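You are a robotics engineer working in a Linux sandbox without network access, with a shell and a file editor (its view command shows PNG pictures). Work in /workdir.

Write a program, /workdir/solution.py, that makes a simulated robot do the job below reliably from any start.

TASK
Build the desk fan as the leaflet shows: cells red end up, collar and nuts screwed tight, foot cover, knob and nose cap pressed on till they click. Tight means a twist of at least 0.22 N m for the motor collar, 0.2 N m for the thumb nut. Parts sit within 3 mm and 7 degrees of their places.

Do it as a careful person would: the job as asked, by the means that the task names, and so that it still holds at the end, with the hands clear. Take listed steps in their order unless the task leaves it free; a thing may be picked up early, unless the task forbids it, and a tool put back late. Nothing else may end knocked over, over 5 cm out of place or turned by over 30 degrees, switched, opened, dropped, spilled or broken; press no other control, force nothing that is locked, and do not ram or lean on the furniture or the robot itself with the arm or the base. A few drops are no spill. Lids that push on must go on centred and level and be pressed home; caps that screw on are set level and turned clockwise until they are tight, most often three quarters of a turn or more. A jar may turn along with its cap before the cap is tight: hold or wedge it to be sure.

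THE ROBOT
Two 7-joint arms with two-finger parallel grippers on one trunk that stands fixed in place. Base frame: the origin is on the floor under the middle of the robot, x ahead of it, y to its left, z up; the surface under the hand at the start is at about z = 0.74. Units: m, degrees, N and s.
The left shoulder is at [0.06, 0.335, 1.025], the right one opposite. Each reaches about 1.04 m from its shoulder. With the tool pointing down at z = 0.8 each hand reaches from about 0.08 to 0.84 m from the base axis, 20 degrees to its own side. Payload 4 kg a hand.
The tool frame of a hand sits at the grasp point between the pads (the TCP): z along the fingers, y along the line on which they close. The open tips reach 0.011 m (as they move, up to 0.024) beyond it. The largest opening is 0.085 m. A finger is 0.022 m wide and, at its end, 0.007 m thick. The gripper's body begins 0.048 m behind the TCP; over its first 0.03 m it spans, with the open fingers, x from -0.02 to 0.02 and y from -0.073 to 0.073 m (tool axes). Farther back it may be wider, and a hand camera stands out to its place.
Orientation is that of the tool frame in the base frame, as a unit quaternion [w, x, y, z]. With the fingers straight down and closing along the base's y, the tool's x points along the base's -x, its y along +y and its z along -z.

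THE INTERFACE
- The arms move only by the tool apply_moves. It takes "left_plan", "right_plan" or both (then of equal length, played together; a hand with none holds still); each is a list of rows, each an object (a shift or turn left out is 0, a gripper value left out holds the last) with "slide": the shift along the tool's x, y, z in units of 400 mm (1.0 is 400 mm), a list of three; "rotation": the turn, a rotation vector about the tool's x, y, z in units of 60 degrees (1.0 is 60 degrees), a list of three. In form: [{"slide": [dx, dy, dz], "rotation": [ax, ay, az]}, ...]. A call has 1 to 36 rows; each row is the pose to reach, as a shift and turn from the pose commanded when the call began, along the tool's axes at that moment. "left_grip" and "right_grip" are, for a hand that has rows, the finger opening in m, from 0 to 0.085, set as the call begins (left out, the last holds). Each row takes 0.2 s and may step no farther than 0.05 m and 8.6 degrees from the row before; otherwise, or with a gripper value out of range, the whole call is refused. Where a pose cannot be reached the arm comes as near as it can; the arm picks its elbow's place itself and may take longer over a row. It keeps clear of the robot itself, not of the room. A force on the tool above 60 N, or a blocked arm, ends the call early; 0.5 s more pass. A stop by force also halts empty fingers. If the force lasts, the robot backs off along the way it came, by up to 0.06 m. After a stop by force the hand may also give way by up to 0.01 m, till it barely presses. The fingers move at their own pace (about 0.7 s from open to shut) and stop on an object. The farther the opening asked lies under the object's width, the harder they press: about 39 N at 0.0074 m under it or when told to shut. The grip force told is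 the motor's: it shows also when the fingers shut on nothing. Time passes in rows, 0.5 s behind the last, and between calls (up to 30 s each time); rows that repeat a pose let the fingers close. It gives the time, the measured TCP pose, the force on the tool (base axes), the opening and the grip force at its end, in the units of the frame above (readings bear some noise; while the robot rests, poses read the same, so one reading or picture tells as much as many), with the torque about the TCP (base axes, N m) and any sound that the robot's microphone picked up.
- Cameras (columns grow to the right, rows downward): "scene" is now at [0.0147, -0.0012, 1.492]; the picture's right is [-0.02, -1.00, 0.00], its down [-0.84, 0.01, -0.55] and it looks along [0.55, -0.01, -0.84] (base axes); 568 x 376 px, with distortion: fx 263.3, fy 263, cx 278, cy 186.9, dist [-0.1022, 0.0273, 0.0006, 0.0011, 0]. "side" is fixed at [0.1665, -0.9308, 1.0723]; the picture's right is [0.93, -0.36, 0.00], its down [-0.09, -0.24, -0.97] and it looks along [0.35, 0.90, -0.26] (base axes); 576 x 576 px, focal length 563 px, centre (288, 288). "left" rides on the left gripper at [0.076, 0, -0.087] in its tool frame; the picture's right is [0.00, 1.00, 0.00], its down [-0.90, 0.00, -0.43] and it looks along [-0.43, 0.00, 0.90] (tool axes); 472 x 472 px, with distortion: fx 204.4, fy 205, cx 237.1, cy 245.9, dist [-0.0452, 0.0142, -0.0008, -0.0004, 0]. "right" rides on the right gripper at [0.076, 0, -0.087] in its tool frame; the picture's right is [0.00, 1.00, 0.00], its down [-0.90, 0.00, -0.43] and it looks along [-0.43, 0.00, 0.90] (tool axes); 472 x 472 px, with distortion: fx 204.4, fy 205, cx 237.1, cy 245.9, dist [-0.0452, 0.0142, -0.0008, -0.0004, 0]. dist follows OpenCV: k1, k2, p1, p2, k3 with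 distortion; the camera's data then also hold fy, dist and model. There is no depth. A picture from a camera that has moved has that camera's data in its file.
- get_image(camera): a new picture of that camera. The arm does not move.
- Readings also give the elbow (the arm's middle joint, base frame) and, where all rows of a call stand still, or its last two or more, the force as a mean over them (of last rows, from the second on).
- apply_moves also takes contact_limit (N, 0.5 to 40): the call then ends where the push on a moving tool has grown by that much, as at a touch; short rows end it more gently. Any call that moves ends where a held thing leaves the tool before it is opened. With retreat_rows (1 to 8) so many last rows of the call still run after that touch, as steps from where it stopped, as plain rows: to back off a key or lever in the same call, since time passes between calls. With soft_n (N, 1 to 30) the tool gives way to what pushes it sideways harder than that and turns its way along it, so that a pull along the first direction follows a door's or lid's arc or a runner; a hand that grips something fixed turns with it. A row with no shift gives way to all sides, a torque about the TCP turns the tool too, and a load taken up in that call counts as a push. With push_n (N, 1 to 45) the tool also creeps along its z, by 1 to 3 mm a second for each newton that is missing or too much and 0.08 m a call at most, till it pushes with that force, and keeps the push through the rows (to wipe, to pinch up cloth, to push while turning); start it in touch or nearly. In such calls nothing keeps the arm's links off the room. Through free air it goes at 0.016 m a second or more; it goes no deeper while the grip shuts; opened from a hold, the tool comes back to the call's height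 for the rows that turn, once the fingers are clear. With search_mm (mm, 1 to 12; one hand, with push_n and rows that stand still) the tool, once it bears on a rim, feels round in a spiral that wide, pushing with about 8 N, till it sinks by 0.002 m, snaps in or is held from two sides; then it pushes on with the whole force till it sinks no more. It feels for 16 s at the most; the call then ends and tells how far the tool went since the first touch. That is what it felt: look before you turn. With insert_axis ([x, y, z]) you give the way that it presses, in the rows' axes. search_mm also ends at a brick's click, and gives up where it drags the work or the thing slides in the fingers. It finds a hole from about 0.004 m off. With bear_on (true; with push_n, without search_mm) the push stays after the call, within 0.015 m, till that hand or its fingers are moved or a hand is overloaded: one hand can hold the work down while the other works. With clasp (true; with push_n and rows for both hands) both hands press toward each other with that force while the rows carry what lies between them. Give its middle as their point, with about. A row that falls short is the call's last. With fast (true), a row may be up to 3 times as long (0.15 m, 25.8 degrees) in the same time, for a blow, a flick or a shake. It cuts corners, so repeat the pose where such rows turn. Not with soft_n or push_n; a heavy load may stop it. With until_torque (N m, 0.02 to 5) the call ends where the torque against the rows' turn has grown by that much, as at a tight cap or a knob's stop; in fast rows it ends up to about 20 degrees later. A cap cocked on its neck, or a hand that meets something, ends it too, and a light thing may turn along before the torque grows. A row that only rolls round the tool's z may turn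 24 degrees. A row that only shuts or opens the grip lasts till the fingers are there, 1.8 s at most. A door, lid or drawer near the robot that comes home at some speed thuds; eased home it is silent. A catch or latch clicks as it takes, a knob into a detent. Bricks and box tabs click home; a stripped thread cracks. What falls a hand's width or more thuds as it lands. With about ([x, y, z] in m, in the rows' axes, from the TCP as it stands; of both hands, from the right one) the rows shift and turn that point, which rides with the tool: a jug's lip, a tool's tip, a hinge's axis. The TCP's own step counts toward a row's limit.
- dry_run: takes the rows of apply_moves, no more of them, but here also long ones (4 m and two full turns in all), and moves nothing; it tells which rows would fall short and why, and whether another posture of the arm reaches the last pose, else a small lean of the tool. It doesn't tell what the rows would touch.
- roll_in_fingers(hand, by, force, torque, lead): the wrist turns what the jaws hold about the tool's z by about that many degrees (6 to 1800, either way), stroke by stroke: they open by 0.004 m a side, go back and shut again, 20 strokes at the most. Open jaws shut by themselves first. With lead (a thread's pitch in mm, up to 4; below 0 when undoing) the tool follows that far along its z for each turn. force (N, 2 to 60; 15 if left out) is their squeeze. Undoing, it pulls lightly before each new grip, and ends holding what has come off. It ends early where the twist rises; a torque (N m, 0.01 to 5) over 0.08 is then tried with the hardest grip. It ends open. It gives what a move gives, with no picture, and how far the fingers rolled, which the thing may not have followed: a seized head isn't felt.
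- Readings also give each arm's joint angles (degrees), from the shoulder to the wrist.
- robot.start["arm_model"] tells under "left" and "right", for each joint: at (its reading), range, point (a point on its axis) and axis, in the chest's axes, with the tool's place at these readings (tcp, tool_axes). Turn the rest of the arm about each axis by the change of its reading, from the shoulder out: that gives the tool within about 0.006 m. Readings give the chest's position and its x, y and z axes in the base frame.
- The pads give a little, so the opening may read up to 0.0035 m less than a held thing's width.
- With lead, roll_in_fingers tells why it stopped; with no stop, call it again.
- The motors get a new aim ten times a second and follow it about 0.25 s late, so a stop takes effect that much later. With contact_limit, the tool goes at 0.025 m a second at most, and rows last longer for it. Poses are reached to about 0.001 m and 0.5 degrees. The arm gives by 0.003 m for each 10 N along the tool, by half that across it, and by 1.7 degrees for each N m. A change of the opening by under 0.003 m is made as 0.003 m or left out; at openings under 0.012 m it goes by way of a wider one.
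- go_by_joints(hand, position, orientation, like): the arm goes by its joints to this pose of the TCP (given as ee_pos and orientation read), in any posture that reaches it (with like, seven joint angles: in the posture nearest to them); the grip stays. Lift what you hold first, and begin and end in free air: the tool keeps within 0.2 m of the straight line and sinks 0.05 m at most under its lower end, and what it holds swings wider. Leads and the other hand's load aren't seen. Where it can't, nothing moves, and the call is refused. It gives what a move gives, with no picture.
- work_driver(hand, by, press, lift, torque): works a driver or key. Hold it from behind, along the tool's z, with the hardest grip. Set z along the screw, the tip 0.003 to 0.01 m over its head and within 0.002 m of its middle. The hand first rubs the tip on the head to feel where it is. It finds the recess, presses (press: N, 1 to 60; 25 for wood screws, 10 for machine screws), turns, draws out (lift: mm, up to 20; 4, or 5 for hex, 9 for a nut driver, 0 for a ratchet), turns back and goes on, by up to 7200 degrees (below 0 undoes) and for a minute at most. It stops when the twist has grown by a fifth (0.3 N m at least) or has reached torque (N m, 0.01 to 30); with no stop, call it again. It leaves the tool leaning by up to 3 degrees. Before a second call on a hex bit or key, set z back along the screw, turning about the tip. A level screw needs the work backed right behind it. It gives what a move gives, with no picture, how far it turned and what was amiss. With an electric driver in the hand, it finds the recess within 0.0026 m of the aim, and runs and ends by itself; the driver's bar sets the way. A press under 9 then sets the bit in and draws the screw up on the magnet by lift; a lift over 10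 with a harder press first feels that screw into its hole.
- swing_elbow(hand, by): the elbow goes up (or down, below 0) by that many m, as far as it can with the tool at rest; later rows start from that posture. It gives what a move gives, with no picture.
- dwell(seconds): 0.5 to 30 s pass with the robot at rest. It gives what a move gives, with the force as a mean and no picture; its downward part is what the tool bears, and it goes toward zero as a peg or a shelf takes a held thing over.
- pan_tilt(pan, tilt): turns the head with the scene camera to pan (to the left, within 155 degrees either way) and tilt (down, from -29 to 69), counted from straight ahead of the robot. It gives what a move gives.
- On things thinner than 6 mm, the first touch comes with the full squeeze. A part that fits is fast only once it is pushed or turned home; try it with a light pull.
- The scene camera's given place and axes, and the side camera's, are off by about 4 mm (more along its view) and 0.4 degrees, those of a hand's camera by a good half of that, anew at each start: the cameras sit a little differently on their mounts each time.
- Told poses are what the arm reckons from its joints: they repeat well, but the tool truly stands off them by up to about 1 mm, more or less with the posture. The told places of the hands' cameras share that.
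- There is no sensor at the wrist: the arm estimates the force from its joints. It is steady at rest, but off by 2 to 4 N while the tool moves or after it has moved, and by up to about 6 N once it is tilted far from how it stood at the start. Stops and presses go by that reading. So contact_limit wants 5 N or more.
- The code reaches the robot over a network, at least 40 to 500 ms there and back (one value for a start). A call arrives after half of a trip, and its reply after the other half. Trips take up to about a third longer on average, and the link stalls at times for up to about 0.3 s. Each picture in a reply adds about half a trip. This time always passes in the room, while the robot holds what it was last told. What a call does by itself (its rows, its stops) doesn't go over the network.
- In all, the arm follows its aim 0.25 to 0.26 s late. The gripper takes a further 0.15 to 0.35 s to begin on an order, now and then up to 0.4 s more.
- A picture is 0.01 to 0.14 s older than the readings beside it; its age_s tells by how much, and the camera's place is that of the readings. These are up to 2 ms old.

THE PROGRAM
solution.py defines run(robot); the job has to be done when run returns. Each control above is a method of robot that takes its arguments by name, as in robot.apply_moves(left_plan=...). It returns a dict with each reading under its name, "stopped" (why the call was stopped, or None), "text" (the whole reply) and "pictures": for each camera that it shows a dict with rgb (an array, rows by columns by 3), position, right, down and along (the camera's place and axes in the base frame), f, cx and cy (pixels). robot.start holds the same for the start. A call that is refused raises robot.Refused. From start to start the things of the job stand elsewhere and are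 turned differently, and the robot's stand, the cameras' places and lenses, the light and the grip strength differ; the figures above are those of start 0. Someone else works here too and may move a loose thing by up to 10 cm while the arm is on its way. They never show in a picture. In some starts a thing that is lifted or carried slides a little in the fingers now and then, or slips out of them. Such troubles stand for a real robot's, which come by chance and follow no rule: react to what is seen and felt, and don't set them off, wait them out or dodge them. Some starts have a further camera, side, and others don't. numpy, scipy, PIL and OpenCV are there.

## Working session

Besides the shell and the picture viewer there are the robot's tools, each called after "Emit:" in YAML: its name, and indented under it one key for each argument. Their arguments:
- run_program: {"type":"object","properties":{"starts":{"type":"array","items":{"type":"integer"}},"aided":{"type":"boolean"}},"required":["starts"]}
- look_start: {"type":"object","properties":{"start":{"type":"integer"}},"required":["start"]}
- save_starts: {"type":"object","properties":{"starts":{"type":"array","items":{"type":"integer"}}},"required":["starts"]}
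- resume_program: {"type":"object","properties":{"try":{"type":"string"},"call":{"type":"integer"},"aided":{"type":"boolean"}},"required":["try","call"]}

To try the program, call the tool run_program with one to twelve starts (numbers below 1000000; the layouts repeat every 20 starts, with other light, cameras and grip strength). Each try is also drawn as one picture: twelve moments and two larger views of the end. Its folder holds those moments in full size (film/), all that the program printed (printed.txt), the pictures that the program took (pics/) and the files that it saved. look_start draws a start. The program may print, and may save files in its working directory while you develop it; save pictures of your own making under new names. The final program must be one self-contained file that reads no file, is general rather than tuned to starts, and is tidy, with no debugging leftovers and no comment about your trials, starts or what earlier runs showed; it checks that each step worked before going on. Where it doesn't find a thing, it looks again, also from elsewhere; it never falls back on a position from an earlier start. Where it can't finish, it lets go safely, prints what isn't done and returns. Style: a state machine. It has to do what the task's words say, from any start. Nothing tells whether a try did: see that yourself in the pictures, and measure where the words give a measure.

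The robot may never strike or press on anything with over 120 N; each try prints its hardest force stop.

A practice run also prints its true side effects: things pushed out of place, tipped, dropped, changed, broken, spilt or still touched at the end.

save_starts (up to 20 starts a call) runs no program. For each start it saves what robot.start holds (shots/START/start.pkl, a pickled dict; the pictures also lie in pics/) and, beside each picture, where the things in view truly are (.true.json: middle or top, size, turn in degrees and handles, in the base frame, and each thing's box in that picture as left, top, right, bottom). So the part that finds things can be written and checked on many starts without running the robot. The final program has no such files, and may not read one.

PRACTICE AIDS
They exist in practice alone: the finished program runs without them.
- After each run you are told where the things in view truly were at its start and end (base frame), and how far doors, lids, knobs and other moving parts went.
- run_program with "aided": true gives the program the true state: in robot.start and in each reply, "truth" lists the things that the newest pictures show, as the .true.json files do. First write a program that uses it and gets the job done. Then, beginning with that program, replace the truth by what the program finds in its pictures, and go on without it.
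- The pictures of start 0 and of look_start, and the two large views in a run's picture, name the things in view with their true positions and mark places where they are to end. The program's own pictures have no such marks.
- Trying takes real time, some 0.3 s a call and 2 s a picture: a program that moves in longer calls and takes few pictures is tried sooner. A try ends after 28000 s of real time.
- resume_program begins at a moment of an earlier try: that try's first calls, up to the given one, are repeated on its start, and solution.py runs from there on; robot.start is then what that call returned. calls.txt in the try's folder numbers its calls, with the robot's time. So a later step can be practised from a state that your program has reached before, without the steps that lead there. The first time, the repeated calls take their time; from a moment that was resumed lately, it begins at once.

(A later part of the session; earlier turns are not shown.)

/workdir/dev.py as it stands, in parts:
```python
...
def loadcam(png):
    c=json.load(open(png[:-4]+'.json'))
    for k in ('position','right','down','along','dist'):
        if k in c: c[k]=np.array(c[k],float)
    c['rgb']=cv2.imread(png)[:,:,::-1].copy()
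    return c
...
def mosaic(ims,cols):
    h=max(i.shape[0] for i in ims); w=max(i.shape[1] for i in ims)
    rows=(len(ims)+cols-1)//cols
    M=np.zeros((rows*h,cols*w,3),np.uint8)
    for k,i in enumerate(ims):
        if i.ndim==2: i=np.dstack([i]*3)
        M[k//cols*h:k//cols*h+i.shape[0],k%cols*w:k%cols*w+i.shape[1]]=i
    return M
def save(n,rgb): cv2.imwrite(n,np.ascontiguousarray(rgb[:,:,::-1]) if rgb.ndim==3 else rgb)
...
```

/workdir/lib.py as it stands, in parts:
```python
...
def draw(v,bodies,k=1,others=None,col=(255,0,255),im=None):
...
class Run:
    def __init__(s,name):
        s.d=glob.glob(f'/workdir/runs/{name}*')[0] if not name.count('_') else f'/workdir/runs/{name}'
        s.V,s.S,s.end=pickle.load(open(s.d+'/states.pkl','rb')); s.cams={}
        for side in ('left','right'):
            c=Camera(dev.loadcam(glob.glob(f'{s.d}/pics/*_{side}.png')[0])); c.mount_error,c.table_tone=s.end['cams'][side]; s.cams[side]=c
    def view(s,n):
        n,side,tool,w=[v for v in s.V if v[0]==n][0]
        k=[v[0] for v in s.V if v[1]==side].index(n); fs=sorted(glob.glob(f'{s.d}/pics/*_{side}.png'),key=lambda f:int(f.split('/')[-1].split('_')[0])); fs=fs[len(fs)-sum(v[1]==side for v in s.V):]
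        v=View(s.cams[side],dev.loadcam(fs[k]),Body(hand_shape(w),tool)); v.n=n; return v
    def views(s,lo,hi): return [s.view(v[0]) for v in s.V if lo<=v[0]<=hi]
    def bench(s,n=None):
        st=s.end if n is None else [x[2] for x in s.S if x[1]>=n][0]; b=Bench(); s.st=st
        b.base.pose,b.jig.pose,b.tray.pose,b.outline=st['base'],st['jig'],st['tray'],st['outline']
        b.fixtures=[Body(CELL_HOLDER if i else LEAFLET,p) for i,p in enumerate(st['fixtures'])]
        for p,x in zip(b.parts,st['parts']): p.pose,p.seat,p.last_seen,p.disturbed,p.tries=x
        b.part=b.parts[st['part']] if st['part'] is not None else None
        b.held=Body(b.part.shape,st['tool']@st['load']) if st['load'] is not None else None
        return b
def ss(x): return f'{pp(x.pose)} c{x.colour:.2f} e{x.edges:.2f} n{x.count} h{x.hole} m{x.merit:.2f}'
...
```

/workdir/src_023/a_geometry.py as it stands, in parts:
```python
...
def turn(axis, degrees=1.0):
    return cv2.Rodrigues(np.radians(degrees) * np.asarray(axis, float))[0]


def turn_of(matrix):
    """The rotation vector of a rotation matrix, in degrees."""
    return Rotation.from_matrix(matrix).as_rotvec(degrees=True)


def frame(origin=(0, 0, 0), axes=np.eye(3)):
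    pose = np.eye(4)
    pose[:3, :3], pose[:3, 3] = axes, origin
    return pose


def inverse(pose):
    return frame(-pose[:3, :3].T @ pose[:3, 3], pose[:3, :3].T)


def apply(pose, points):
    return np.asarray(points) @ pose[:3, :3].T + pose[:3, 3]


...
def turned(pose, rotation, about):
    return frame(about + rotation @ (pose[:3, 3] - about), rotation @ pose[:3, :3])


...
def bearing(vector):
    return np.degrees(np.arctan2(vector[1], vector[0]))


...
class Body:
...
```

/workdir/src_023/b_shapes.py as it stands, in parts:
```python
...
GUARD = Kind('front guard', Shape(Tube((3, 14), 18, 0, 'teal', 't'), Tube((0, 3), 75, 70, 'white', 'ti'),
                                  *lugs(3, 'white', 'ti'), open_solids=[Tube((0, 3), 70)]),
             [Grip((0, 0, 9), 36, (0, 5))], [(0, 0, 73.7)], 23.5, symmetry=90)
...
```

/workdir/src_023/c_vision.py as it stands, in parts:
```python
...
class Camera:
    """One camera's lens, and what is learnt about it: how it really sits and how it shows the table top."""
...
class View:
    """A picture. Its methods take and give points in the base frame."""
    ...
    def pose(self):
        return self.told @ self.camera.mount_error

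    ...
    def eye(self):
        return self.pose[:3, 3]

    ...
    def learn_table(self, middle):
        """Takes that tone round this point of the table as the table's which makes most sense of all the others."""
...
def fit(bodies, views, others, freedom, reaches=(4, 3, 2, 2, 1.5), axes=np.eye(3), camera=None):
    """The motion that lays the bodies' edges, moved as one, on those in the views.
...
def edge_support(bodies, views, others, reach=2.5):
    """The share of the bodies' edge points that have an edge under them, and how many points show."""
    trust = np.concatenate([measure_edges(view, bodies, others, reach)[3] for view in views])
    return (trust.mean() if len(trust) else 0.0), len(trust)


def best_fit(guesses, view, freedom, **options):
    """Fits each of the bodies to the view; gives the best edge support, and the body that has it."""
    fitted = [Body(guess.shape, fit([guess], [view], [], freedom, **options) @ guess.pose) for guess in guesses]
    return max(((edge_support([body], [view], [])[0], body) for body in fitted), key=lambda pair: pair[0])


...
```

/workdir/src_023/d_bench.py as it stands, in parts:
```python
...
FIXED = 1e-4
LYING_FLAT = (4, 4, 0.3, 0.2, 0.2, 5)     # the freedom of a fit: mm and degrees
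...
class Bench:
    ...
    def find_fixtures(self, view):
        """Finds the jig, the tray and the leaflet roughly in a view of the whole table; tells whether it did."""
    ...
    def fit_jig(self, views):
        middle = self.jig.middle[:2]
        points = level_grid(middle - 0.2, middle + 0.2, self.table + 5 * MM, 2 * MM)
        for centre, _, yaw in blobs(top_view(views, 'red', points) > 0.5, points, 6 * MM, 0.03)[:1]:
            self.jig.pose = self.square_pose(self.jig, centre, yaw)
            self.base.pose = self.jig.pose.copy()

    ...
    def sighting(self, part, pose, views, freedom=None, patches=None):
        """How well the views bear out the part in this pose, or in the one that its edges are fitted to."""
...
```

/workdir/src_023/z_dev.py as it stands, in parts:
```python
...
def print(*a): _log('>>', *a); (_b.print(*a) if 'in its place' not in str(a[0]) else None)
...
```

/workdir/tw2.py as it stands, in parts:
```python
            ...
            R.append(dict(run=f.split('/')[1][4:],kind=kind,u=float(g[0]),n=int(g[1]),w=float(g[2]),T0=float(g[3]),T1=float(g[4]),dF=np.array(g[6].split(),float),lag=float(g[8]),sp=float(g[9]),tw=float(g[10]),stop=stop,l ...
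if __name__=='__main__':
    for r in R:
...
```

View /workdir/v/a.png

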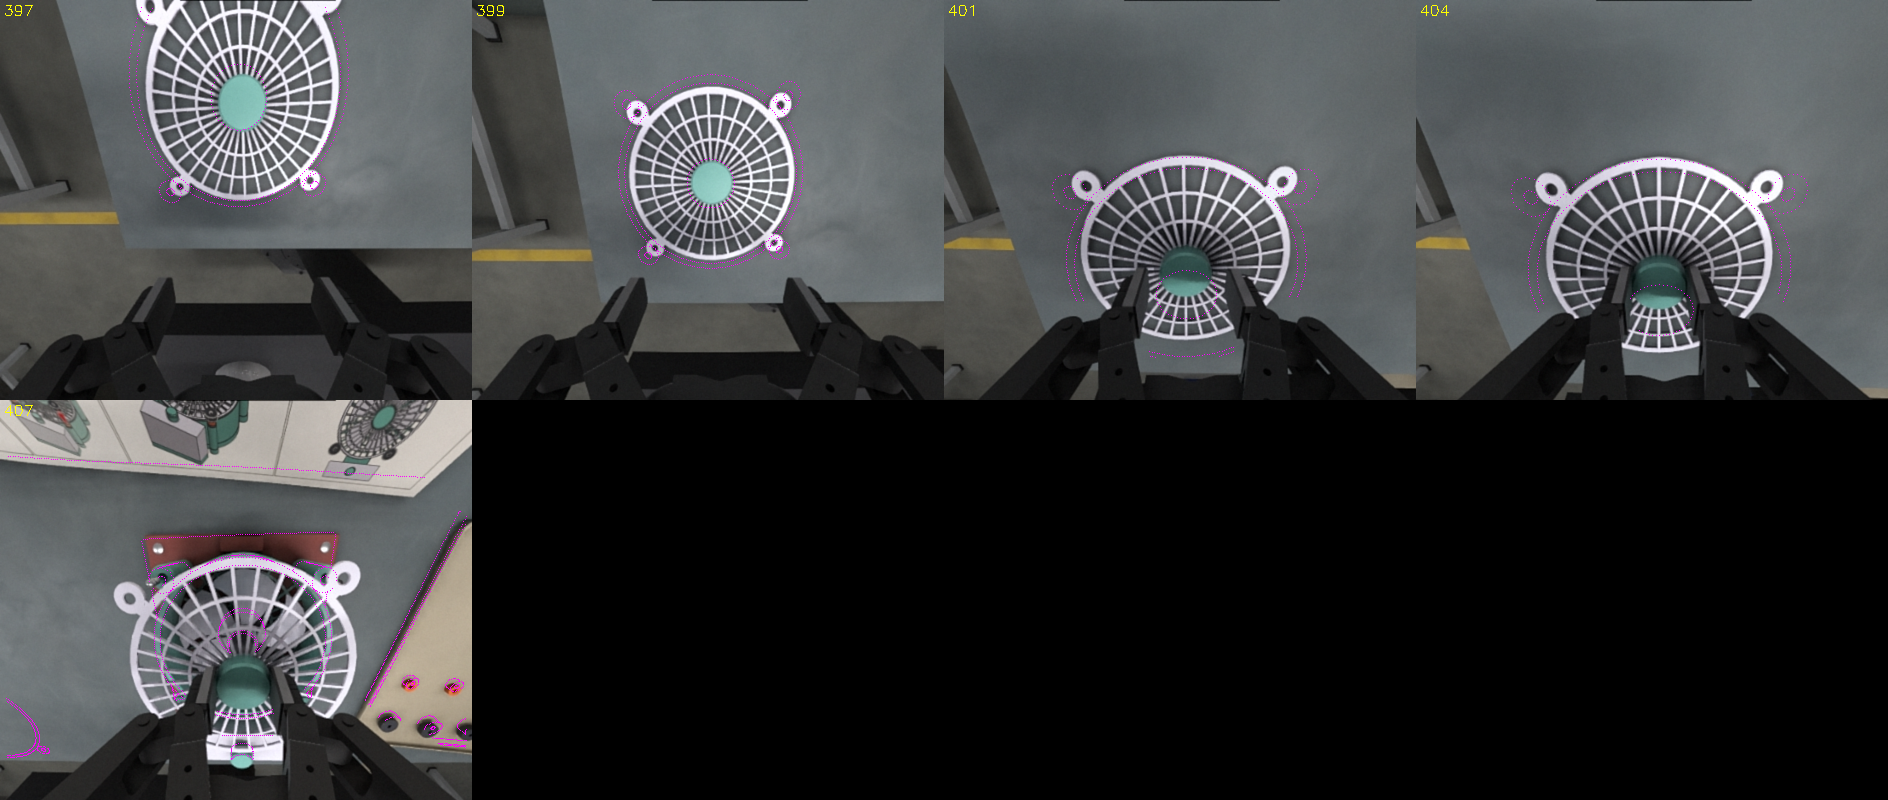

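```bash
cd /workdir; grep -h mount runs/023_*/log.txt | sed 's/  */ /g' | cut -c1-120; cat > /tmp/a.py <<'E'
exec(open('lib.py').read())
r=Run('023_start37'); b=r.bench(405); load=r.st['load']
ims=[]
for v in r.views(403,420):
    held=Body(GUARD.shape,v.fingers.pose@load)
    s=[]
    for yaw in range(-12,13,2):
        g=Body(held.shape,turned(held.pose,turn(Z,yaw),held.middle)); s.append(best_fit([g],v,(1,.6,.1,.3,.3,1))[0])
    print(v.n,np.round(s,2)); ims.append(draw(v,[held])[100:400])
b=r.bench(399); p=b.part
for v in r.views(395,399): ims.append(draw(v,[p])[:300]); print(v.n,ss(b.sighting(p,p.pose,[v],LYING_FLAT)))
dev.save('v/a.png',dev.mosaic(ims,3))
E
python /tmp/a.py
```

```text
 mount 79.3s [561.5 -90.9 740.3] 0.07 [ 0.82 3588. ] [0.8 1.3 3.2] [ 0.15 0.09 -0.02] [-0.02 0.02 4.89]
 mount 84.5s [559.6 -90.1 739.8] -0.01 [ 0.82 3585. ] [0.4 0.5 0.9] [ 0.01 0.14 -0.27] [-0.01 -0.01 4.8 ]
 #97 32 {'until_torque': 0.35} [560.1 -89.7 782. ] w 0.048 F [-1.5, 2.1, 1.2] T [0.02, -0.5, -0.22] row 23: the torque g
 #505 32 {'until_torque': 0.35} [501.4 -31.8 851.1] w 0.0245 F [-2.5, -1.2, 1.0] T [0.41, -0.44, 0.01] row 27: the torqu
 #587 28 {'until_torque': 0.35} [619. -29.8 851.9] w 0.0232 F [-2.4, 1.0, 1.2] T [-0.03, -0.49, -0.06] row 18: the torqu
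 #592 4 {'until_torque': 0.35} [619.1 -29.4 850.9] w 0.0232 F [-1.9, 3.4, 1.7] T [0.09, -0.18, -0.27] row 2: the torque 
 #657 33 {'until_torque': 0.35} [ 620.1 -150.8 849.7] w 0.0236 F [-1.1, 1.1, 1.3] T [0.17, -0.07, -0.12] row 22: the tor
 #721 32 {'until_torque': 0.35} [ 500.4 -150. 851.4] w 0.0248 F [0.4, -0.2, 0.6] T [0.11, -0.09, 0.0] row 25: the torque
 mount 79.4s [609.8 -89.3 739.8] 0.07 [ 0.79 3629. ] [-0.8 0.1 -0.5] [-0.02 -0.19 0.15] [-0.07 0.01 4.58]
 mount 84.0s [609.2 -89.5 741.3] -0.14 [ 0.75 3602. ] [-0.6 0.3 -1.9] [0. 0.08 0.32] [-0.02 -0.03 4.73]
 #99 32 {'until_torque': 0.35} [608.4 -88.3 783.1] w 0.0463 F [2.4, 2.9, -0.4] T [-0.19, -0.2, -0.04] row 23: the torque
 #499 32 {'until_torque': 0.35} [551.1 -30.2 853.2] w 0.0244 F [0.1, 1.2, 1.6] T [-0.14, -0.17, 0.25] row 27: the torque
 #504 5 {'until_torque': 0.35} [550.1 -30.4 853.2] w 0.0231 F [1.1, 2.8, -0.5] T [-0.35, 0.23, -0.12] row 5: the torque 
 #586 28 {'until_torque': 0.35} [668.9 -29.6 852.3] w 0.0231 F [0.4, 2.5, -0.6] T [-0.09, -0.05, 0.04] row 19: the torqu
 #650 32 {'until_torque': 0.35} [ 669.9 -149.5 851.5] w 0.0231 F [2.7, 2.6, -0.4] T [-0.04, 0.1, -0.19] row 26: the torq
 #714 32 {'until_torque': 0.35} [ 550. -149.5 852.5] w 0.0231 F [3.7, 3.1, 0.0] T [-0.43, 0.27, -0.08] row 29: the torqu
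 mount 78.4s [511.5 -91. 740.2] 0.09 [ 0.76 3593. ] [ 0.9 -0.1 0.2] [ 0.06 -0.09 -0.11] [-0.07 0.03 4.57]
 mount 82.6s [510.4 -89.8 739.4] -0.17 [ 0.81 3595. ] [-1.4 1.2 2.1] [0.21 0.17 0.3 ] [-0.07 0.02 4.75]
 #98 32 {'until_torque': 0.35} [510.1 -89.1 781.4] w 0.0476 F [0.5, 1.7, 0.4] T [-0.24, 0.07, -0.42] row 23: the torque 
 mount 77.1s [659.7 -40.6 738.9] 0.18 [ 0.8 3603. ] [0. 0.2 0.9] [-0.18 -0. -0.26] [-0.07 0.01 4.69]
 mount 80.8s [659.7 -38.9 740. ] 0.32 [ 0.76 3593. ] [-0.9 -1.8 2.2] [-0.05 -0.17 -0.13] [-0.08 0.02 4.7 ]
 #97 32 {'until_torque': 0.35} [660.6 -39.5 781.9] w 0.0479 F [0.6, 0.9, 0.2] T [-0.11, -0.08, -0.07] row 22: the torque
 #510 32 {'until_torque': 0.35} [600.8 19.2 850.6] w 0.0231 F [1.5, 1.6, 0.1] T [-0.65, 0.22, -0.31] row 28: the torque 
 #543 28 {'until_torque': 0.35} [716.8 18.4 850.9] w 0.0231 F [0.8, 1.5, 0.0] T [-0.19, 0.0, -0.27] row 18: the torque g
 #638 28 {'until_torque': 0.35} [716.7 19.5 851.6] w 0.0231 F [-0.7, 0.6, 0.2] T [-0.24, 0.08, -0.09] row 24: the torque
 #705 32 {'until_torque': 0.35} [719.2 -97.9 850.8] w 0.0231 F [-0.6, 0.6, 0.5] T [-0.13, -0.01, -0.16] row 23: the torq
 #710 9 {'until_torque': 0.35} [719.2 -98.1 850.7] w 0.0231 F [1.0, 3.8, 0.2] T [-0.4, 0.15, -0.53] row 3: the torque gr
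 #774 32 {'until_torque': 0.35} [600.9 -99.9 851.8] w 0.0231 F [0.0, 1.9, 0.4] T [-0.22, -0.09, -0.19] row 25: the torqu
 mount 82.2s [609.3 -39.1 739.8] 0.31 [ 0.76 3656. ] [ 0.1 1.7 -3.3] [ 0.02 0.19 -0.51] [-0.04 0.06 4.74]
 mount 82.2s [609.1 -40.3 740.8] 0.17 [ 0.77 3672. ] [ 1.2 0. -9.3] [ 0.17 0.27 -0.09] [-0.1 0.09 4.46]
 #92 32 {'until_torque': 0.35} [610. -39.3 782.6] w 0.0476 F [-2.3, 1.3, 0.4] T [0.14, -0.24, 0.18] row 32: the torque g
 #98 32 {'until_torque': 0.35} [608. -39.7 783.3] w 0.0476 F [0.6, 3.0, 1.7] T [0.2, -0.01, -0.22] row 22: the torque gr
 #584 32 {'until_torque': 0.35} [550.6 19.8 852.5] w 0.0234 F [1.1, -3.2, 1.8] T [0.57, 0.37, 0.14] row 25: the torque g
 #589 7 {'until_torque': 0.35} [550.3 19.8 852.6] w 0.0231 F [-1.0, -2.0, 2.2] T [0.53, 0.11, -0.11] row 2: the torque g
 #668 10 {'until_torque': 0.35} [669. 20.6 852. ] w 0.0231 F [-0.3, -1.2, 2.6] T [0.36, 0.16, -0.1] row 9: the torque gr
 #696 36 {'until_torque': 0.35} [667. 20.6 852.1] w 0.0231 F [0.2, 0.4, 2.6] T [0.11, 0.09, -0.17] row 33: the torque gr
 #741 32 {'until_torque': 0.35} [669.1 -99.7 851.2] w 0.0231 F [0.0, -2.0, 1.2] T [0.4, 0.11, -0.12] row 27: the torque 
 #766 32 {'until_torque': 0.35} [669.7 -98.7 851.3] w 0.0231 F [0.8, -0.3, 3.1] T [0.51, 0.12, -0.23] row 30: the torque
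 #800 32 {'until_torque': 0.35} [ 550. -100.3 851.9] w 0.0241 F [0.9, -1.3, 0.6] T [0.36, -0.04, 0.08] row 28: the torqu
 mount 73.7s [ 660. -189.7 739.4] -0.6 [ 0.77 3602. ] [ 1.8 0.9 -0. ] [ 0.07 -0.19 0.38] [-0.04 0.03 4.92]
 mount 70.1s [ 659.2 -191. 739.9] -0.17 [ 0.78 3661. ] [-1.2 0.4 0.4] [ 0.15 0.15 -0.19] [-0.03 0.01 4.59]
 #97 32 {'until_torque': 0.35} [ 660.5 -190.3 782.4] w 0.0468 F [0.8, 1.8, -0.8] T [-0.08, 0.21, 0.09] row 23: the torqu
 #489 32 {'until_torque': 0.35} [ 600. -129.7 852.2] w 0.0248 F [-1.6, 1.0, -1.3] T [-0.35, 0.04, 0.18] row 12: the torq
 #519 32 {'until_torque': 0.35} [ 601. -132.6 852.1] w 0.0244 F [-0.2, 0.3, 0.9] T [-0.13, -0.02, -0.13] row 26: the tor
 #582 32 {'until_torque': 0.35} [ 719.4 -131.6 850.8] w 0.0232 F [-1.1, 2.1, 0.8] T [0.0, -0.02, -0.2] row 25: the torqu
 #645 32 {'until_torque': 0.35} [ 718.5 -250.4 851. ] w 0.0232 F [-1.5, 4.4, 2.4] T [-0.51, -0.18, -0.15] row 27: the to
 #709 32 {'until_torque': 0.35} [ 599.9 -250.5 851.5] w 0.0244 F [-1.9, 3.0, 1.4] T [0.08, -0.13, 0.02] row 24: the torq
 #714 9 {'until_torque': 0.35} [ 600.7 -251.9 851.4] w 0.0232 F [-1.7, 1.8, 1.2] T [-0.06, -0.3, -0.07] row 3: the torqu
 mount 72.6s [ 660.6 -138.3 740.3] 0.31 [ 0.78 3639. ] [-1.7 1. -1.6] [-0.1 -0.04 -0.13] [-0.07 0.02 4.68]
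 mount 68.8s [ 659.8 -140.1 740.2] 0.08 [ 0.74 3624. ] [ 1. -0.3 1.1] [-0.01 0.14 -0.04] [-0.05 0.04 4.66]
 #96 32 {'until_torque': 0.35} [ 660.3 -139.5 782.4] w 0.0481 F [-1.2, 2.5, -1.8] T [-0.14, -0.36, 0.02] row 21: the tor
 #504 32 {'until_torque': 0.35} [600.9 -81.1 851.2] w 0.0232 F [-1.8, -3.0, 0.0] T [0.25, 0.07, -0.22] row 29: the torqu
 #547 36 {'until_torque': 0.35} [719.6 -81.7 851.2] w 0.0232 F [-0.4, -0.8, -0.4] T [0.23, -0.29, 0.06] row 10: the torq
 #614 36 {'until_torque': 0.35} [718. -80.4 850.5] w 0.0232 F [-0.8, 0.0, -0.5] T [0.12, -0.2, 0.0] row 27: the torque g
 #696 28 {'until_torque': 0.35} [ 718.8 -200.4 851.8] w 0.0232 F [-0.6, -0.8, -1.8] T [0.04, -0.24, 0.1] row 7: the torq
 #701 10 {'until_torque': 0.35} [ 719.1 -199. 851.7] w 0.0232 F [-2.1, 0.1, -2.1] T [0.1, -0.6, -0.06] row 3: the torque
 #765 32 {'until_torque': 0.35} [ 600. -200. 851.9] w 0.0232 F [-2.0, -0.4, -0.6] T [0.33, -0.31, -0.09] row 25: the tor
 mount 59.1s [659.8 11.9 740.3] 0.07 [ 0.79 3644. ] [ 2.5 2.1 -4.9] [-0. 0.07 0.1 ] [-0.07 0.03 4.75]
 mount 63.5s [661.4 10. 740.9] 0.04 [ 0.7 3638. ] [ 1.7 1. -3.7] [0.17 0.03 0.18] [-0.07 0.05 4.84]
 #149 20 {'until_torque': 0.35} [661.1 10.5 784.3] w 0.0468 F [0.0, -1.9, -0.8] T [0.47, -0.16, -0.03] row 20: the torqu
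 #155 20 {'until_torque': 0.35} [660.5 9.9 784.4] w 0.0476 F [1.4, 2.1, -0.9] T [0.21, 0.21, 0.01] row 2: the torque gre
 mount 82.8s [ 660. -138.4 739.4] 0.11 [ 0.8 3620. ] [ 1. 1.4 -1.4] [-0.29 -0.08 0.1 ] [-0.09 0.03 4.72]
 mount 80.4s [ 660.4 -140.7 740.4] -0.11 [ 0.75 3560. ] [2.7 2.8 4. ] [ 0.05 -0.04 -0.01] [-0.09 0.02 4.8 ]
 #96 32 {'until_torque': 0.35} [ 660.1 -140.2 782.3] w 0.0477 F [-0.3, 0.1, 2.0] T [0.42, 0.0, -0.37] row 22: the torque
 #504 32 {'until_torque': 0.35} [600.8 -80.5 850.9] w 0.0231 F [-2.8, -1.7, 0.7] T [-0.02, 0.05, -0.31] row 30: the torq
 #610 36 {'until_torque': 0.35} [720.5 -82. 852. ] w 0.0231 F [-2.0, -1.3, -0.1] T [0.39, -0.34, -0.06] row 33: the torq
 #673 32 {'until_torque': 0.35} [ 720.1 -201.2 850.4] w 0.0231 F [0.2, -1.4, -1.1] T [-0.08, -0.05, 0.06] row 21: the to
 #737 32 {'until_torque': 0.35} [ 601.9 -200.5 851.7] w 0.0231 F [-0.7, -0.7, 0.1] T [0.22, -0.18, -0.15] row 24: the to
 mount 83.7s [561.1 -41.5 741.4] -0.9 [ 0.63 3679. ] [-2.9 -1.3 -5.8] [ 0.02 -0.46 0.74] [-0.06 0.02 4.7 ]
 mount 76.2s [561.5 -42.5 740. ] -1.21 [ 0.68 3777. ] [-3.3 -1.9 -4.4] [ 0.02 -0.55 1.01] [-0.06 0.02 4.73]
 mount 85.5s [560.7 -39. 740.1] 0.12 [ 0.74 3606. ] [ 0.4 -0.8 1.7] [-0.03 -0.05 -0.07] [-0.04 0. 4.55]
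 #108 32 {'until_torque': 0.35} [561.1 -39.3 780.6] w 0.0479 F [0.6, 1.0, 1.0] T [0.12, 0.26, -0.21] row 24: the torque 
 #597 32 {'until_torque': 0.35} [501.4 20.2 851.7] w 0.0248 F [0.2, 0.2, -0.1] T [0.17, 0.02, -0.12] row 24: the torque 
 #602 8 {'until_torque': 0.35} [501.1 20.2 851.9] w 0.0231 F [0.5, 0.2, -0.6] T [0.15, 0.15, -0.09] row 6: the torque gr
 #608 32 {'until_torque': 0.35} [501.7 20. 852.2] w 0.0231 F [-0.9, 0.0, 0.7] T [0.34, 0.09, -0.09] row 3: the torque gr
 #672 32 {'until_torque': 0.35} [620.3 20. 850.8] w 0.0231 F [-1.5, 1.8, -1.0] T [0.0, 0.03, -0.17] row 31: the torque g
 #678 32 {'until_torque': 0.35} [623.2 19.7 851.8] w 0.0248 F [-0.1, 2.3, 1.1] T [0.14, -0.29, -0.26] row 2: the torque 
 #683 31 {'until_torque': 0.35} [623.2 18.9 851.7] w 0.0248 F [0.2, 0.8, 0.2] T [0.29, 0.01, -0.27] row 2: the torque gr
 #688 29 {'until_torque': 0.35} [623.2 17.4 851.7] w 0.0231 F [-0.4, 1.2, -0.1] T [0.27, -0.05, -0.38] row 3: the torque
 #693 27 {'until_torque': 0.35} [622.9 15.7 851.6] w 0.0231 F [-0.1, 1.4, 0.1] T [0.17, -0.05, -0.18] row 2: the torque 
 #698 25 {'until_torque': 0.35} [621.5 15.1 851.6] w 0.0245 F [0.7, 3.1, -1.1] T [-0.08, 0.16, -0.18] row 2: the torque 
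 #703 23 {'until_torque': 0.35} [619.1 16. 851.9] w 0.0231 F [-0.4, -0.6, 0.0] T [0.2, 0.0, 0.0] row 6: the torque grew 
 #708 18 {'until_torque': 0.35} [618.3 17.1 850.6] w 0.0248 F [-1.5, 2.6, -1.1] T [-0.12, -0.38, -0.27] row 2: the torqu
 #713 16 {'until_torque': 0.35} [617.6 19.9 851.9] w 0.0231 F [0.9, 0.9, -1.6] T [0.33, 0.18, -0.38] row 4: the torque g
 #718 12 {'until_torque': 0.35} [618. 19. 852.] w 0.0245 F [0.3, 1.3, -0.6] T [0.04, -0.09, -0.06] row 2: the torque gre
 #723 10 {'until_torque': 0.35} [618. 21.4 851.1] w 0.0231 F [-1.2, 2.1, -0.9] T [0.11, -0.19, -0.08] row 5: the torque 
 #787 32 {'until_torque': 0.35} [620. -98.1 850.5] w 0.0231 F [-0.4, 2.5, 0.0] T [0.09, -0.01, -0.32] row 29: the torque
 #792 4 {'until_torque': 0.35} [620.1 -97.9 851.5] w 0.0231 F [1.2, 0.9, 0.6] T [0.43, -0.18, -0.47] row 3: the torque g
 #856 32 {'until_torque': 0.35} [502.5 -99.9 851.3] w 0.0231 F [1.0, 1.5, -0.1] T [0.08, 0.09, -0.27] row 25: the torque
 mount 82.7s [ 558.7 -147.7 740. ] -0.19 [ 0.22 3638. ] [-3.8 1. -4.9] [-0.42 -0.44 0.05] [-0.06 0.01 4.83]
 mount 72.8s [ 559.6 -191.5 740.4] -0.18 [ 0.8 3542. ] [-4. 0.5 1.4] [0.01 0.11 0.08] [-0.06 0.01 4.76]
 mount 78.9s [ 558.2 -190.1 742.9] -0.12 [ 0.73 3611. ] [-2.5 0.3 0.8] [-0.3 -0.1 0.01] [-0.09 0.03 4.59]
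 #108 32 {'until_torque': 0.35} [ 558.7 -189.7 786.8] w 0.0476 F [0.7, 1.0, 1.1] T [0.2, 0.08, 0.04] row 22: the torque 
 mount 70.8s [610.5 -90. 740. ] 0.12 [ 0.82 3727. ] [-0.2 0. -4.9] [ 0.12 -0. -0.14] [-0.13 0.04 4.8 ]
 mount 66.4s [608.9 -88.5 740.6] 0.51 [ 0.76 3637. ] [-1.4 0.4 -7.4] [-0. -0.19 -0.35] [-0.08 0.03 4.67]
 #97 32 {'until_torque': 0.35} [609.7 -88.7 782.8] w 0.0476 F [-0.4, 1.7, -0.5] T [-0.02, -0.1, -0.32] row 23: the torqu
 #503 32 {'until_torque': 0.35} [549.5 -28.1 851.6] w 0.0232 F [-0.3, -0.9, 0.8] T [-0.03, -0.11, -0.29] row 29: the tor
 #569 32 {'until_torque': 0.35} [668.5 -30.2 851.3] w 0.0248 F [0.6, -0.5, 0.0] T [0.22, -0.13, -0.24] row 22: the torqu
 #574 10 {'until_torque': 0.35} [669.5 -30.3 851.2] w 0.0232 F [0.3, 1.0, 0.6] T [0.11, -0.03, -0.4] row 6: the torque g
 #657 28 {'until_torque': 0.35} [ 669.6 -149.4 850.8] w 0.0232 F [1.6, 0.7, 1.4] T [0.19, -0.09, -0.41] row 24: the torq
 #681 15 {'until_torque': 0.35} [ 550. -149.1 858. ] w 0.0232 F [0.5, 0.2, 1.3] T [0.06, 0.08, -0.13] row 6: the torque 
 #726 32 {'until_torque': 0.35} [ 551.1 -149.4 851.8] w 0.0232 F [3.2, 0.3, 0.5] T [-0.16, -0.18, -0.45] row 29: the tor
404 [0.64 0.63 0.65 0.65 0.67 0.75 0.76 0.74 0.67 0.65 0.65 0.64 0.64]
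407 [0.61 0.59 0.6  0.6  0.61 0.61 0.62 0.6  0.7  0.69 0.62 0.61 0.61]
419 [0.61 0.61 0.61 0.62 0.61 0.62 0.62 0.63 0.71 0.71 0.62 0.64 0.62]
397 [427.8 333.7 738.8] t0 y2 c0.99 e0.82 n527 h0 m0.80
399 [427.9 335.4 739. ] t0 y2 c0.99 e0.85 n686 h0 m0.83
```

View /workdir/v/a.png

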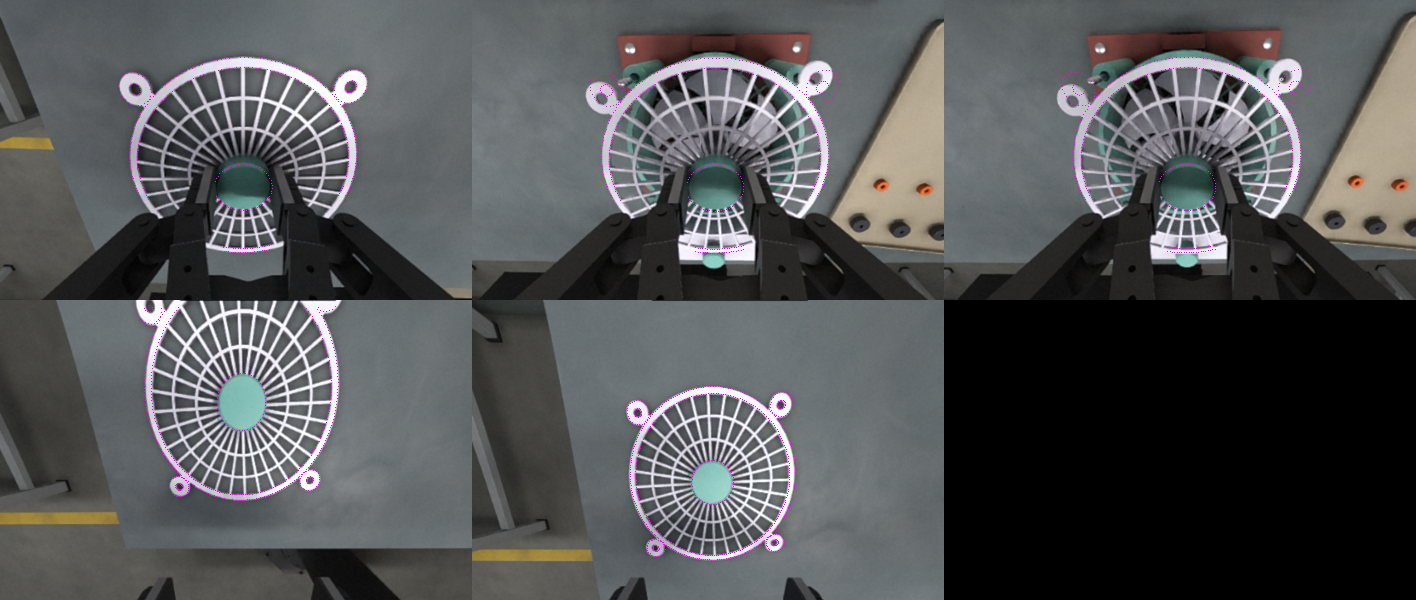

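```bash
cd /workdir; cat > cal.py <<'E'
exec(open('lib.py').read())
import os
from multiprocessing import Pool
def sets():
    out=[]
    for d in sorted(glob.glob('runs/02[13]_*')):
        if not os.path.exists(d+'/states.pkl'): continue
        V=pickle.load(open(d+'/states.pkl','rb'))[0]
        for side in ('left','right'):
            ns=[v[0] for v in V if v[1]==side]; out.append((d[5:],side,ns[:4]))
    out.append(('023_start37','left',[v[0] for v in pickle.load(open('runs/023_start37/states.pkl','rb'))[0]][4:8]))
    return out
def prep(a):
    name,side,ns=a; r=Run(name); vs=[r.view(n) for n in ns]; cam=vs[0].camera; cam.mount_error=np.eye(4)
    b=Bench(); f=sorted(glob.glob(r.d+'/pics/*_scene.png'))[-1]; p=dev.loadcam(f); b.find_fixtures(View(Camera(p),p))
    vs[0].learn_table(b.base.pose[:3,3]); b.fit_jig(vs); return b,cam,vs
def rep(b,cam,s): 
    o=(b.base.pose[:2,3]-(.56,-.09)+.025)%.05-.025
    return f'{s:.2f} {(np.append(o,b.base.pose[2,3]-.74)*1e3).round(1)} y{bearing(b.base.pose[:3,0]):.1f} m{(cam.mount_error[:3,3]*1e3).round(1)} {turn_of(cam.mount_error[:3,:3]).round(1)}'
def one(a):
    b,cam,vs=prep(a); first=rep(b,cam,0)[5:].split(' m')[0]; t=time.time()
    pose=fit([b.jig],vs,[b.base],(8,8,0.2,FIXED,FIXED,2),(10,8,6,5,4,3,2,2),camera=cam)@b.jig.pose
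    b.jig.pose=pose; b.base.pose=pose.copy(); js=edge_support([b.jig],vs,[b.base])[0]
    b.base.pose=fit([b.base],vs,[b.jig],(1.5,1.5,0.3,FIXED,FIXED,0.5),(4,3,3,2,2,1.5,1.5),camera=cam)@b.base.pose
    return f"{a[0][1:3]}{a[0][9:]}{a[1][0]} {first} j{js:.2f} "+rep(b,cam,edge_support([b.base],vs,[b.jig])[0])
if __name__=='__main__':
    with Pool(2) as P:
        for r in P.imap(one,sets()): print(' '.join(r.split()),flush=True)
E
time python cal.py
```

```text
211l [ 1. -0.5 0. ] y0.0 j0.89 0.81 [-0.4 -0.8 -0.2] y-0.0 m[ 1. -0.6 -3. ] [-0.2 0.2 -0.2]
211r [4. 2.5 0. ] y0.0 j0.86 0.78 [ 0.8 0.9 -0.1] y0.0 m[0.4 2.4 2.7] [ 0. -0.1 0. ]
2111l [2.5 2.2 0. ] y-1.1 j0.21 0.20 [ 1.3 3. -0. ] y-0.9 m[-2.4 -2.7 -4.3] [-1.1 0.6 -0.1]
2111r [1.5 0.5 0. ] y0.0 j0.82 0.81 [-0.5 0.4 0.5] y-0.2 m[-0.8 1.6 -2.3] [ 0.1 -0.1 0.1]
2112l [3. 2.5 0. ] y0.0 j0.84 0.80 [ 0.7 1.5 -0.2] y0.4 m[ 1.9 1. -0.3] [-0.1 0.2 -0.4]
2112r [1. 1.5 0. ] y0.0 j0.84 0.81 [-0.3 0.8 0.3] y0.4 m[ 0.5 1. -3.8] [-0.2 0.3 -0.3]
2113l [3. 4.5 0. ] y0.0 j0.80 0.80 [ 0.3 1. -0. ] y-0.3 m[ 2.6 -1. 1.2] [-0. 0.2 0.7]
2113r [2. 0.5 0. ] y0.0 j0.78 0.78 [-0.2 -0. 0.3] y-0.1 m[-1.7 0.7 4. ] [0.1 0.2 0.2]
2114l [ 0.5 -1.5 0. ] y0.0 j0.84 0.80 [ 0.2 -0.2 0. ] y0.0 m[-0.8 -1.7 2.6] [-0. -0.2 -0.1]
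2114r [-1.5 0.5 0. ] y0.0 j0.81 0.78 [-0.8 0.1 0.3] y-0.0 m[-0.6 0.3 -5.7] [0. 0.1 0. ]
2115l [ 0.5 -0.5 0. ] y0.0 j0.77 0.80 [-0.3 -0. 0.1] y0.5 m[ 0.3 1. -1. ] [ 0. -0. -0.5]
2115r [1.2 2.1 0. ] y0.6 j0.83 0.80 [-0.3 0.7 0.1] y0.1 m[ 1.5 2.4 -3.4] [-0.1 -0.1 0. ]
2116l [ 0.5 -0.5 0. ] y0.0 j0.84 0.82 [-1.1 -0.5 -0.1] y-0.3 m[-0.3 0.8 -1.6] [ 0. -0.1 0.3]
2116r [2.5 1.5 0. ] y0.0 j0.78 0.78 [0.4 0.1 0.3] y-0.4 m[0.4 0.1 4.8] [-0. -0.2 0.4]
214l [ 1.5 -1.5 0. ] y0.0 j0.86 0.81 [-0.3 0.6 0.1] y0.6 m[-0.8 0.4 -1.1] [-0.3 0.1 -0.7]
214r [ 10.5 -19.5 0. ] y0.0 j0.13 0.24 [ 1.2 -11.5 0. ] y4.0 m[-9.8 7.1 6.7] [ 0.9 0.2 -2. ]
215l [1.5 2. 0. ] y0.0 j0.84 0.80 [1.2 0.7 0.1] y-0.2 m[ 1.5 -0.4 -0.6] [ 0.1 -0. 0.3]
215r [2.5 1. 0. ] y0.0 j0.73 0.73 [-0.1 -0.3 0.3] y0.1 m[-0.5 1.8 3.6] [-0.2 0. -0. ]
216l [1.5 0.5 0. ] y0.0 j0.80 0.78 [-0.7 0.1 -0. ] y0.2 m[ 2.3 3.7 -4.6] [0.1 0. 0.1]
216r [2.5 1.5 0. ] y0.0 j0.83 0.81 [ 0.6 -0.2 0.1] y-0.1 m[2.3 2.2 1.3] [ 0.4 -0.1 -0. ]
218l [ 2.2 -1.2 0. ] y0.0 j0.88 0.81 [-0.5 -0.6 -0.2] y-0.0 m[1.7 1.7 1.1] [-0.1 0. -0.1]
218r [ 3.2 -0.2 0. ] y0.0 j0.82 0.78 [1. 0. 0.] y-0.4 m[-0.1 1.3 3. ] [ 0.3 -0.3 0.3]
219l [1. 1.5 0. ] y0.0 j0.79 0.78 [-0.5 0.5 0.2] y-0.2 m[ 1.4 1.2 -3.4] [-0.2 0. 0.3]
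219r [ 3. -1.5 0. ] y0.0 j0.71 0.71 [0.4 0.4 0.2] y0.5 m[-1.8 0.6 5.6] [ 0. 0. -0.4]
2320l [ 3.5 -1. 0. ] y0.0 j0.83 0.82 [ 1.5 -0.9 0.2] y0.2 m[1. 1.3 3.4] [ 0.2 0.1 -0.1]
2320r [1.5 0. 0. ] y0.0 j0.83 0.82 [-0.4 -0. -0. ] y0.0 m[0.5 0.5 0.7] [ 0. 0.2 -0.3]
2321l [-0. -1. 0.] y0.0 j0.80 0.79 [-0.2 0.7 -0.1] y0.0 m[-0.8 0.1 -0.6] [-0. -0.2 0.2]
2321r [-0. 1. 0.] y0.0 j0.78 0.74 [-0.8 0.5 0.4] y-0.3 m[-0.9 0.4 -0.8] [0.1 0.1 0.4]
2322l [ 2.5 -1.5 0. ] y0.0 j0.75 0.76 [ 1.5 -1. 0.2] y0.2 m[ 1.1 -0.1 0.2] [ 0.1 -0.1 -0.2]
2322r [1.5 0.5 0. ] y0.0 j0.84 0.80 [ 0.4 0.1 -0.2] y-0.3 m[-1.7 1.3 1.7] [0.2 0.2 0.4]
2323l [-0.1 -1.3 0. ] y0.0 j0.85 0.80 [-0.3 -0.6 -0.3] y0.2 m[ 0.1 0. -0.2] [-0.3 -0. -0.3]
2323r [-0.1 0.7 0. ] y0.0 j0.79 0.76 [-0.3 1.1 0.1] y0.4 m[-0.7 -1.9 2. ] [-0.1 -0.2 -0.2]
2325l [-0.5 0.5 0. ] y0.0 j0.82 0.76 [-0.7 1. -0.1] y0.5 m[ 0.3 1.8 -3.4] [ 0. 0.2 -0.7]
2325r [-3.5 -0.5 0. ] y0.0 j0.68 0.76 [-0.9 -0.4 0.2] y0.2 m[ 1.1 0.2 -8.5] [ 0.3 0.3 -0.1]
2327l [2. 1.5 0. ] y0.0 j0.85 0.77 [-0.1 0.3 -0.2] y-0.6 m[ 1.8 0.9 -0.4] [ 0. -0.2 0.4]
2327r [-1. -1.5 0. ] y0.0 j0.72 0.78 [-0.8 -1. 0. ] y-0.1 m[-1.1 0.5 0.3] [ 0.2 0.1 -0.3]
2330l [ 1. -0.5 0. ] y0.0 j0.81 0.77 [0.6 1.7 0.1] y0.3 m[-1.9 1. -1.2] [-0.1 -0. -0.1]
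2330r [1. 1.5 0. ] y0.0 j0.73 0.74 [-0.2 -0.1 0. ] y0.1 m[ 1.1 -0.2 1.4] [ 0. 0.1 -0.1]
2331l [0.5 3.5 0. ] y0.0 j0.84 0.79 [-0.2 1.9 0.1] y0.1 m[ 2.6 2.1 -4.7] [0. 0.1 0.1]
2331r [1.5 0.5 0. ] y0.0 j0.75 0.70 [ 1.4 -0.1 0.4] y-0.1 m[ 1.5 1.1 -2.9] [0.2 0. 0.3]
2334l [1.5 1. 0. ] y0.0 j0.76 0.79 [-0. 1.6 -0.2] y0.1 m[ 0.9 1.4 -1.8] [-0.3 -0.1 0.2]
2334r [4.1 5.6 0. ] y-4.3 j0.16 0.18 [5.8 5. 0.1] y-4.0 m[2. 1.4 2.1] [ 0.8 -0.3 -0.1]
2337l [-1.2 -1.4 0. ] y0.6 j0.61 0.62 [ 1.2 -1.4 0.5] y-0.9 m[-2.5 -1. -4.7] [ 0.2 -0.7 0.8]
2337r [1.5 2. 0. ] y0.0 j0.71 0.74 [0.7 1. 0.1] y0.1 m[ 0.4 -0.8 1.8] [-0. -0.1 -0.1]
2338l [-1. -6.5 0. ] y0.0 j0.20 0.19 [-1.1 -3.3 0.1] y0.3 m[-4.3 4.2 2.6] [ 0.9 0.6 -0.3]
2338r [ 1. -2.5 0. ] y0.0 j0.68 0.69 [-1.8 -0.1 0.7] y-0.1 m[-2.2 0.2 3.3] [-0.2 -0.1 -0. ]
2339l [-0.5 0. 0. ] y0.0 j0.81 0.82 [ 0.5 -0. 0. ] y0.2 m[-0.2 0.1 -4.9] [ 0.1 0. -0.2]
2339r [-0.5 -1. 0. ] y0.0 j0.74 0.75 [-1.1 1.6 0.2] y0.6 m[-1.2 0.4 -6.9] [ 0. -0.2 -0.4]
2337l [-2.5 -3. 0. ] y0.0 j0.66 0.68 [ 1.5 -2.5 -0.1] y-1.3 m[-3.5 -1.6 -4.2] [ 0.1 -0.6 1.2]
real	0m56.588s
user	1m45.576s
sys	0m1.648s
```

```bash
cd /workdir; cat > /tmp/a.py <<'E'
exec(open('cal.py').read().split("if __name__")[0])
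for name,ns in (('023_start37',slice(0,8)),('023_start20',slice(0,4))):
    r=Run(name); V=[v[0] for v in r.V][ns]; b=r.bench(42); 
    for n in V:
        v=r.view(n); cam=v.camera; best=(0,)
        for sh in itertools.product((-.003,0,.003),repeat=2):
            cam.mount_error=frame((*sh,0))
            pose=fit([b.base],[v],[b.jig],(FIXED,)*6,(8,6,5,4,3,3,2,2,1.5,1.5),camera=cam)
            best=max(best,(edge_support([b.base],[v],[b.jig])[0],cam.mount_error),key=lambda x:x[0])
        m=best[1]; print(name,n,round(best[0],2),(m[:3,3]*1e3).round(1),turn_of(m[:3,:3]),'base seen at',(apply(v.told@inverse(m)@inverse(v.told),b.base.pose[:3,3])*1e3).round(1))
E
python /tmp/a.py; grep -h swing runs/023_start37/log.txt | head -3;  cat runs/023_start37/pics/00[7-9]_left.json | tr '}' '\n' | cut -c1-330
```

```text
023_start37 6 0.85 [-4.9  0.  -4.8] [ 0.08 -0.12 -0.2 ] base seen at [555.9 -42.4 735.6]
023_start37 8 0.82 [-3.8  0.3 -4.2] [ 0.01 -0.03 -0.1 ] base seen at [558.3 -42.4 735.9]
023_start37 10 0.83 [-4.  -2.2 -4.1] [ 0.13 -0.19 -0.29] base seen at [561.8 -45.1 736.3]
023_start37 13 0.81 [-4.1  2.7 -4.7] [ 0.05 -0.25 -0.3 ] base seen at [555.2 -38.5 734.8]
023_start37 16 0.85 [-5.6 -0.  -3.9] [-0.11 -0.11 -0.2 ] base seen at [556.2 -43.5 736.5]
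023_start37 18 0.84 [-3.9  0.8 -4.3] [ 0.1  -0.08 -0.07] base seen at [558.3 -42.7 735.5]
023_start37 20 0.84 [-4.5 -2.6 -4. ] [ 0.16 -0.22 -0.34] base seen at [562.  -46.3 736.5]
023_start37 23 0.84 [-3.8  2.2 -4.7] [-0.09 -0.28 -0.27] base seen at [555.1 -38.4 735.1]
023_start20 6 0.85 [1.7 2.5 4.2] [-0.   -0.01  0.02] base seen at [563.5 -91.2 743. ]
023_start20 8 0.81 [1.2 3.  3.5] [0.02 0.12 0.09] base seen at [563.  -90.7 743.2]
023_start20 10 0.85 [-0.4  1.8  3.3] [ 0.04 -0.12  0.  ] base seen at [561.6 -89.3 742.9]
023_start20 12 0.83 [3.1 0.7 3.7] [ 0.08 -0.03  0.03] base seen at [561.7 -92.3 743.3]
      swing {'hand': 'left', 'by': 0.01901266235815488} None [65.3, 51.4, 13.1, 72.1, 10.6, 58.8, -104.5]
      swing {'hand': 'left', 'by': 0.05487031172255488} None [7.6, 52.6, -16.5, 71.6, -7.6, 58.0, 103.8]
      swing {'hand': 'left', 'by': 0.07483347478273686} None [69.9, 48.3, 16.9, 71.6, 7.6, 63.2, -103.4]
{"position": [0.5443, -0.0427, 0.9602], "right": [-0.6158, -0.7879, 0.0015], "down": [-0.7479, 0.5851, 0.3134], "along": [-0.2479, 0.1919, -0.9496], "f": 204.4, "cx": 237.1, "cy": 245.9, "fy": 205.0, "dist": [-0.0452, 0.0142, -0.0008, -0.0004, 0], "model": "radial", "age_s": 0.037
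```

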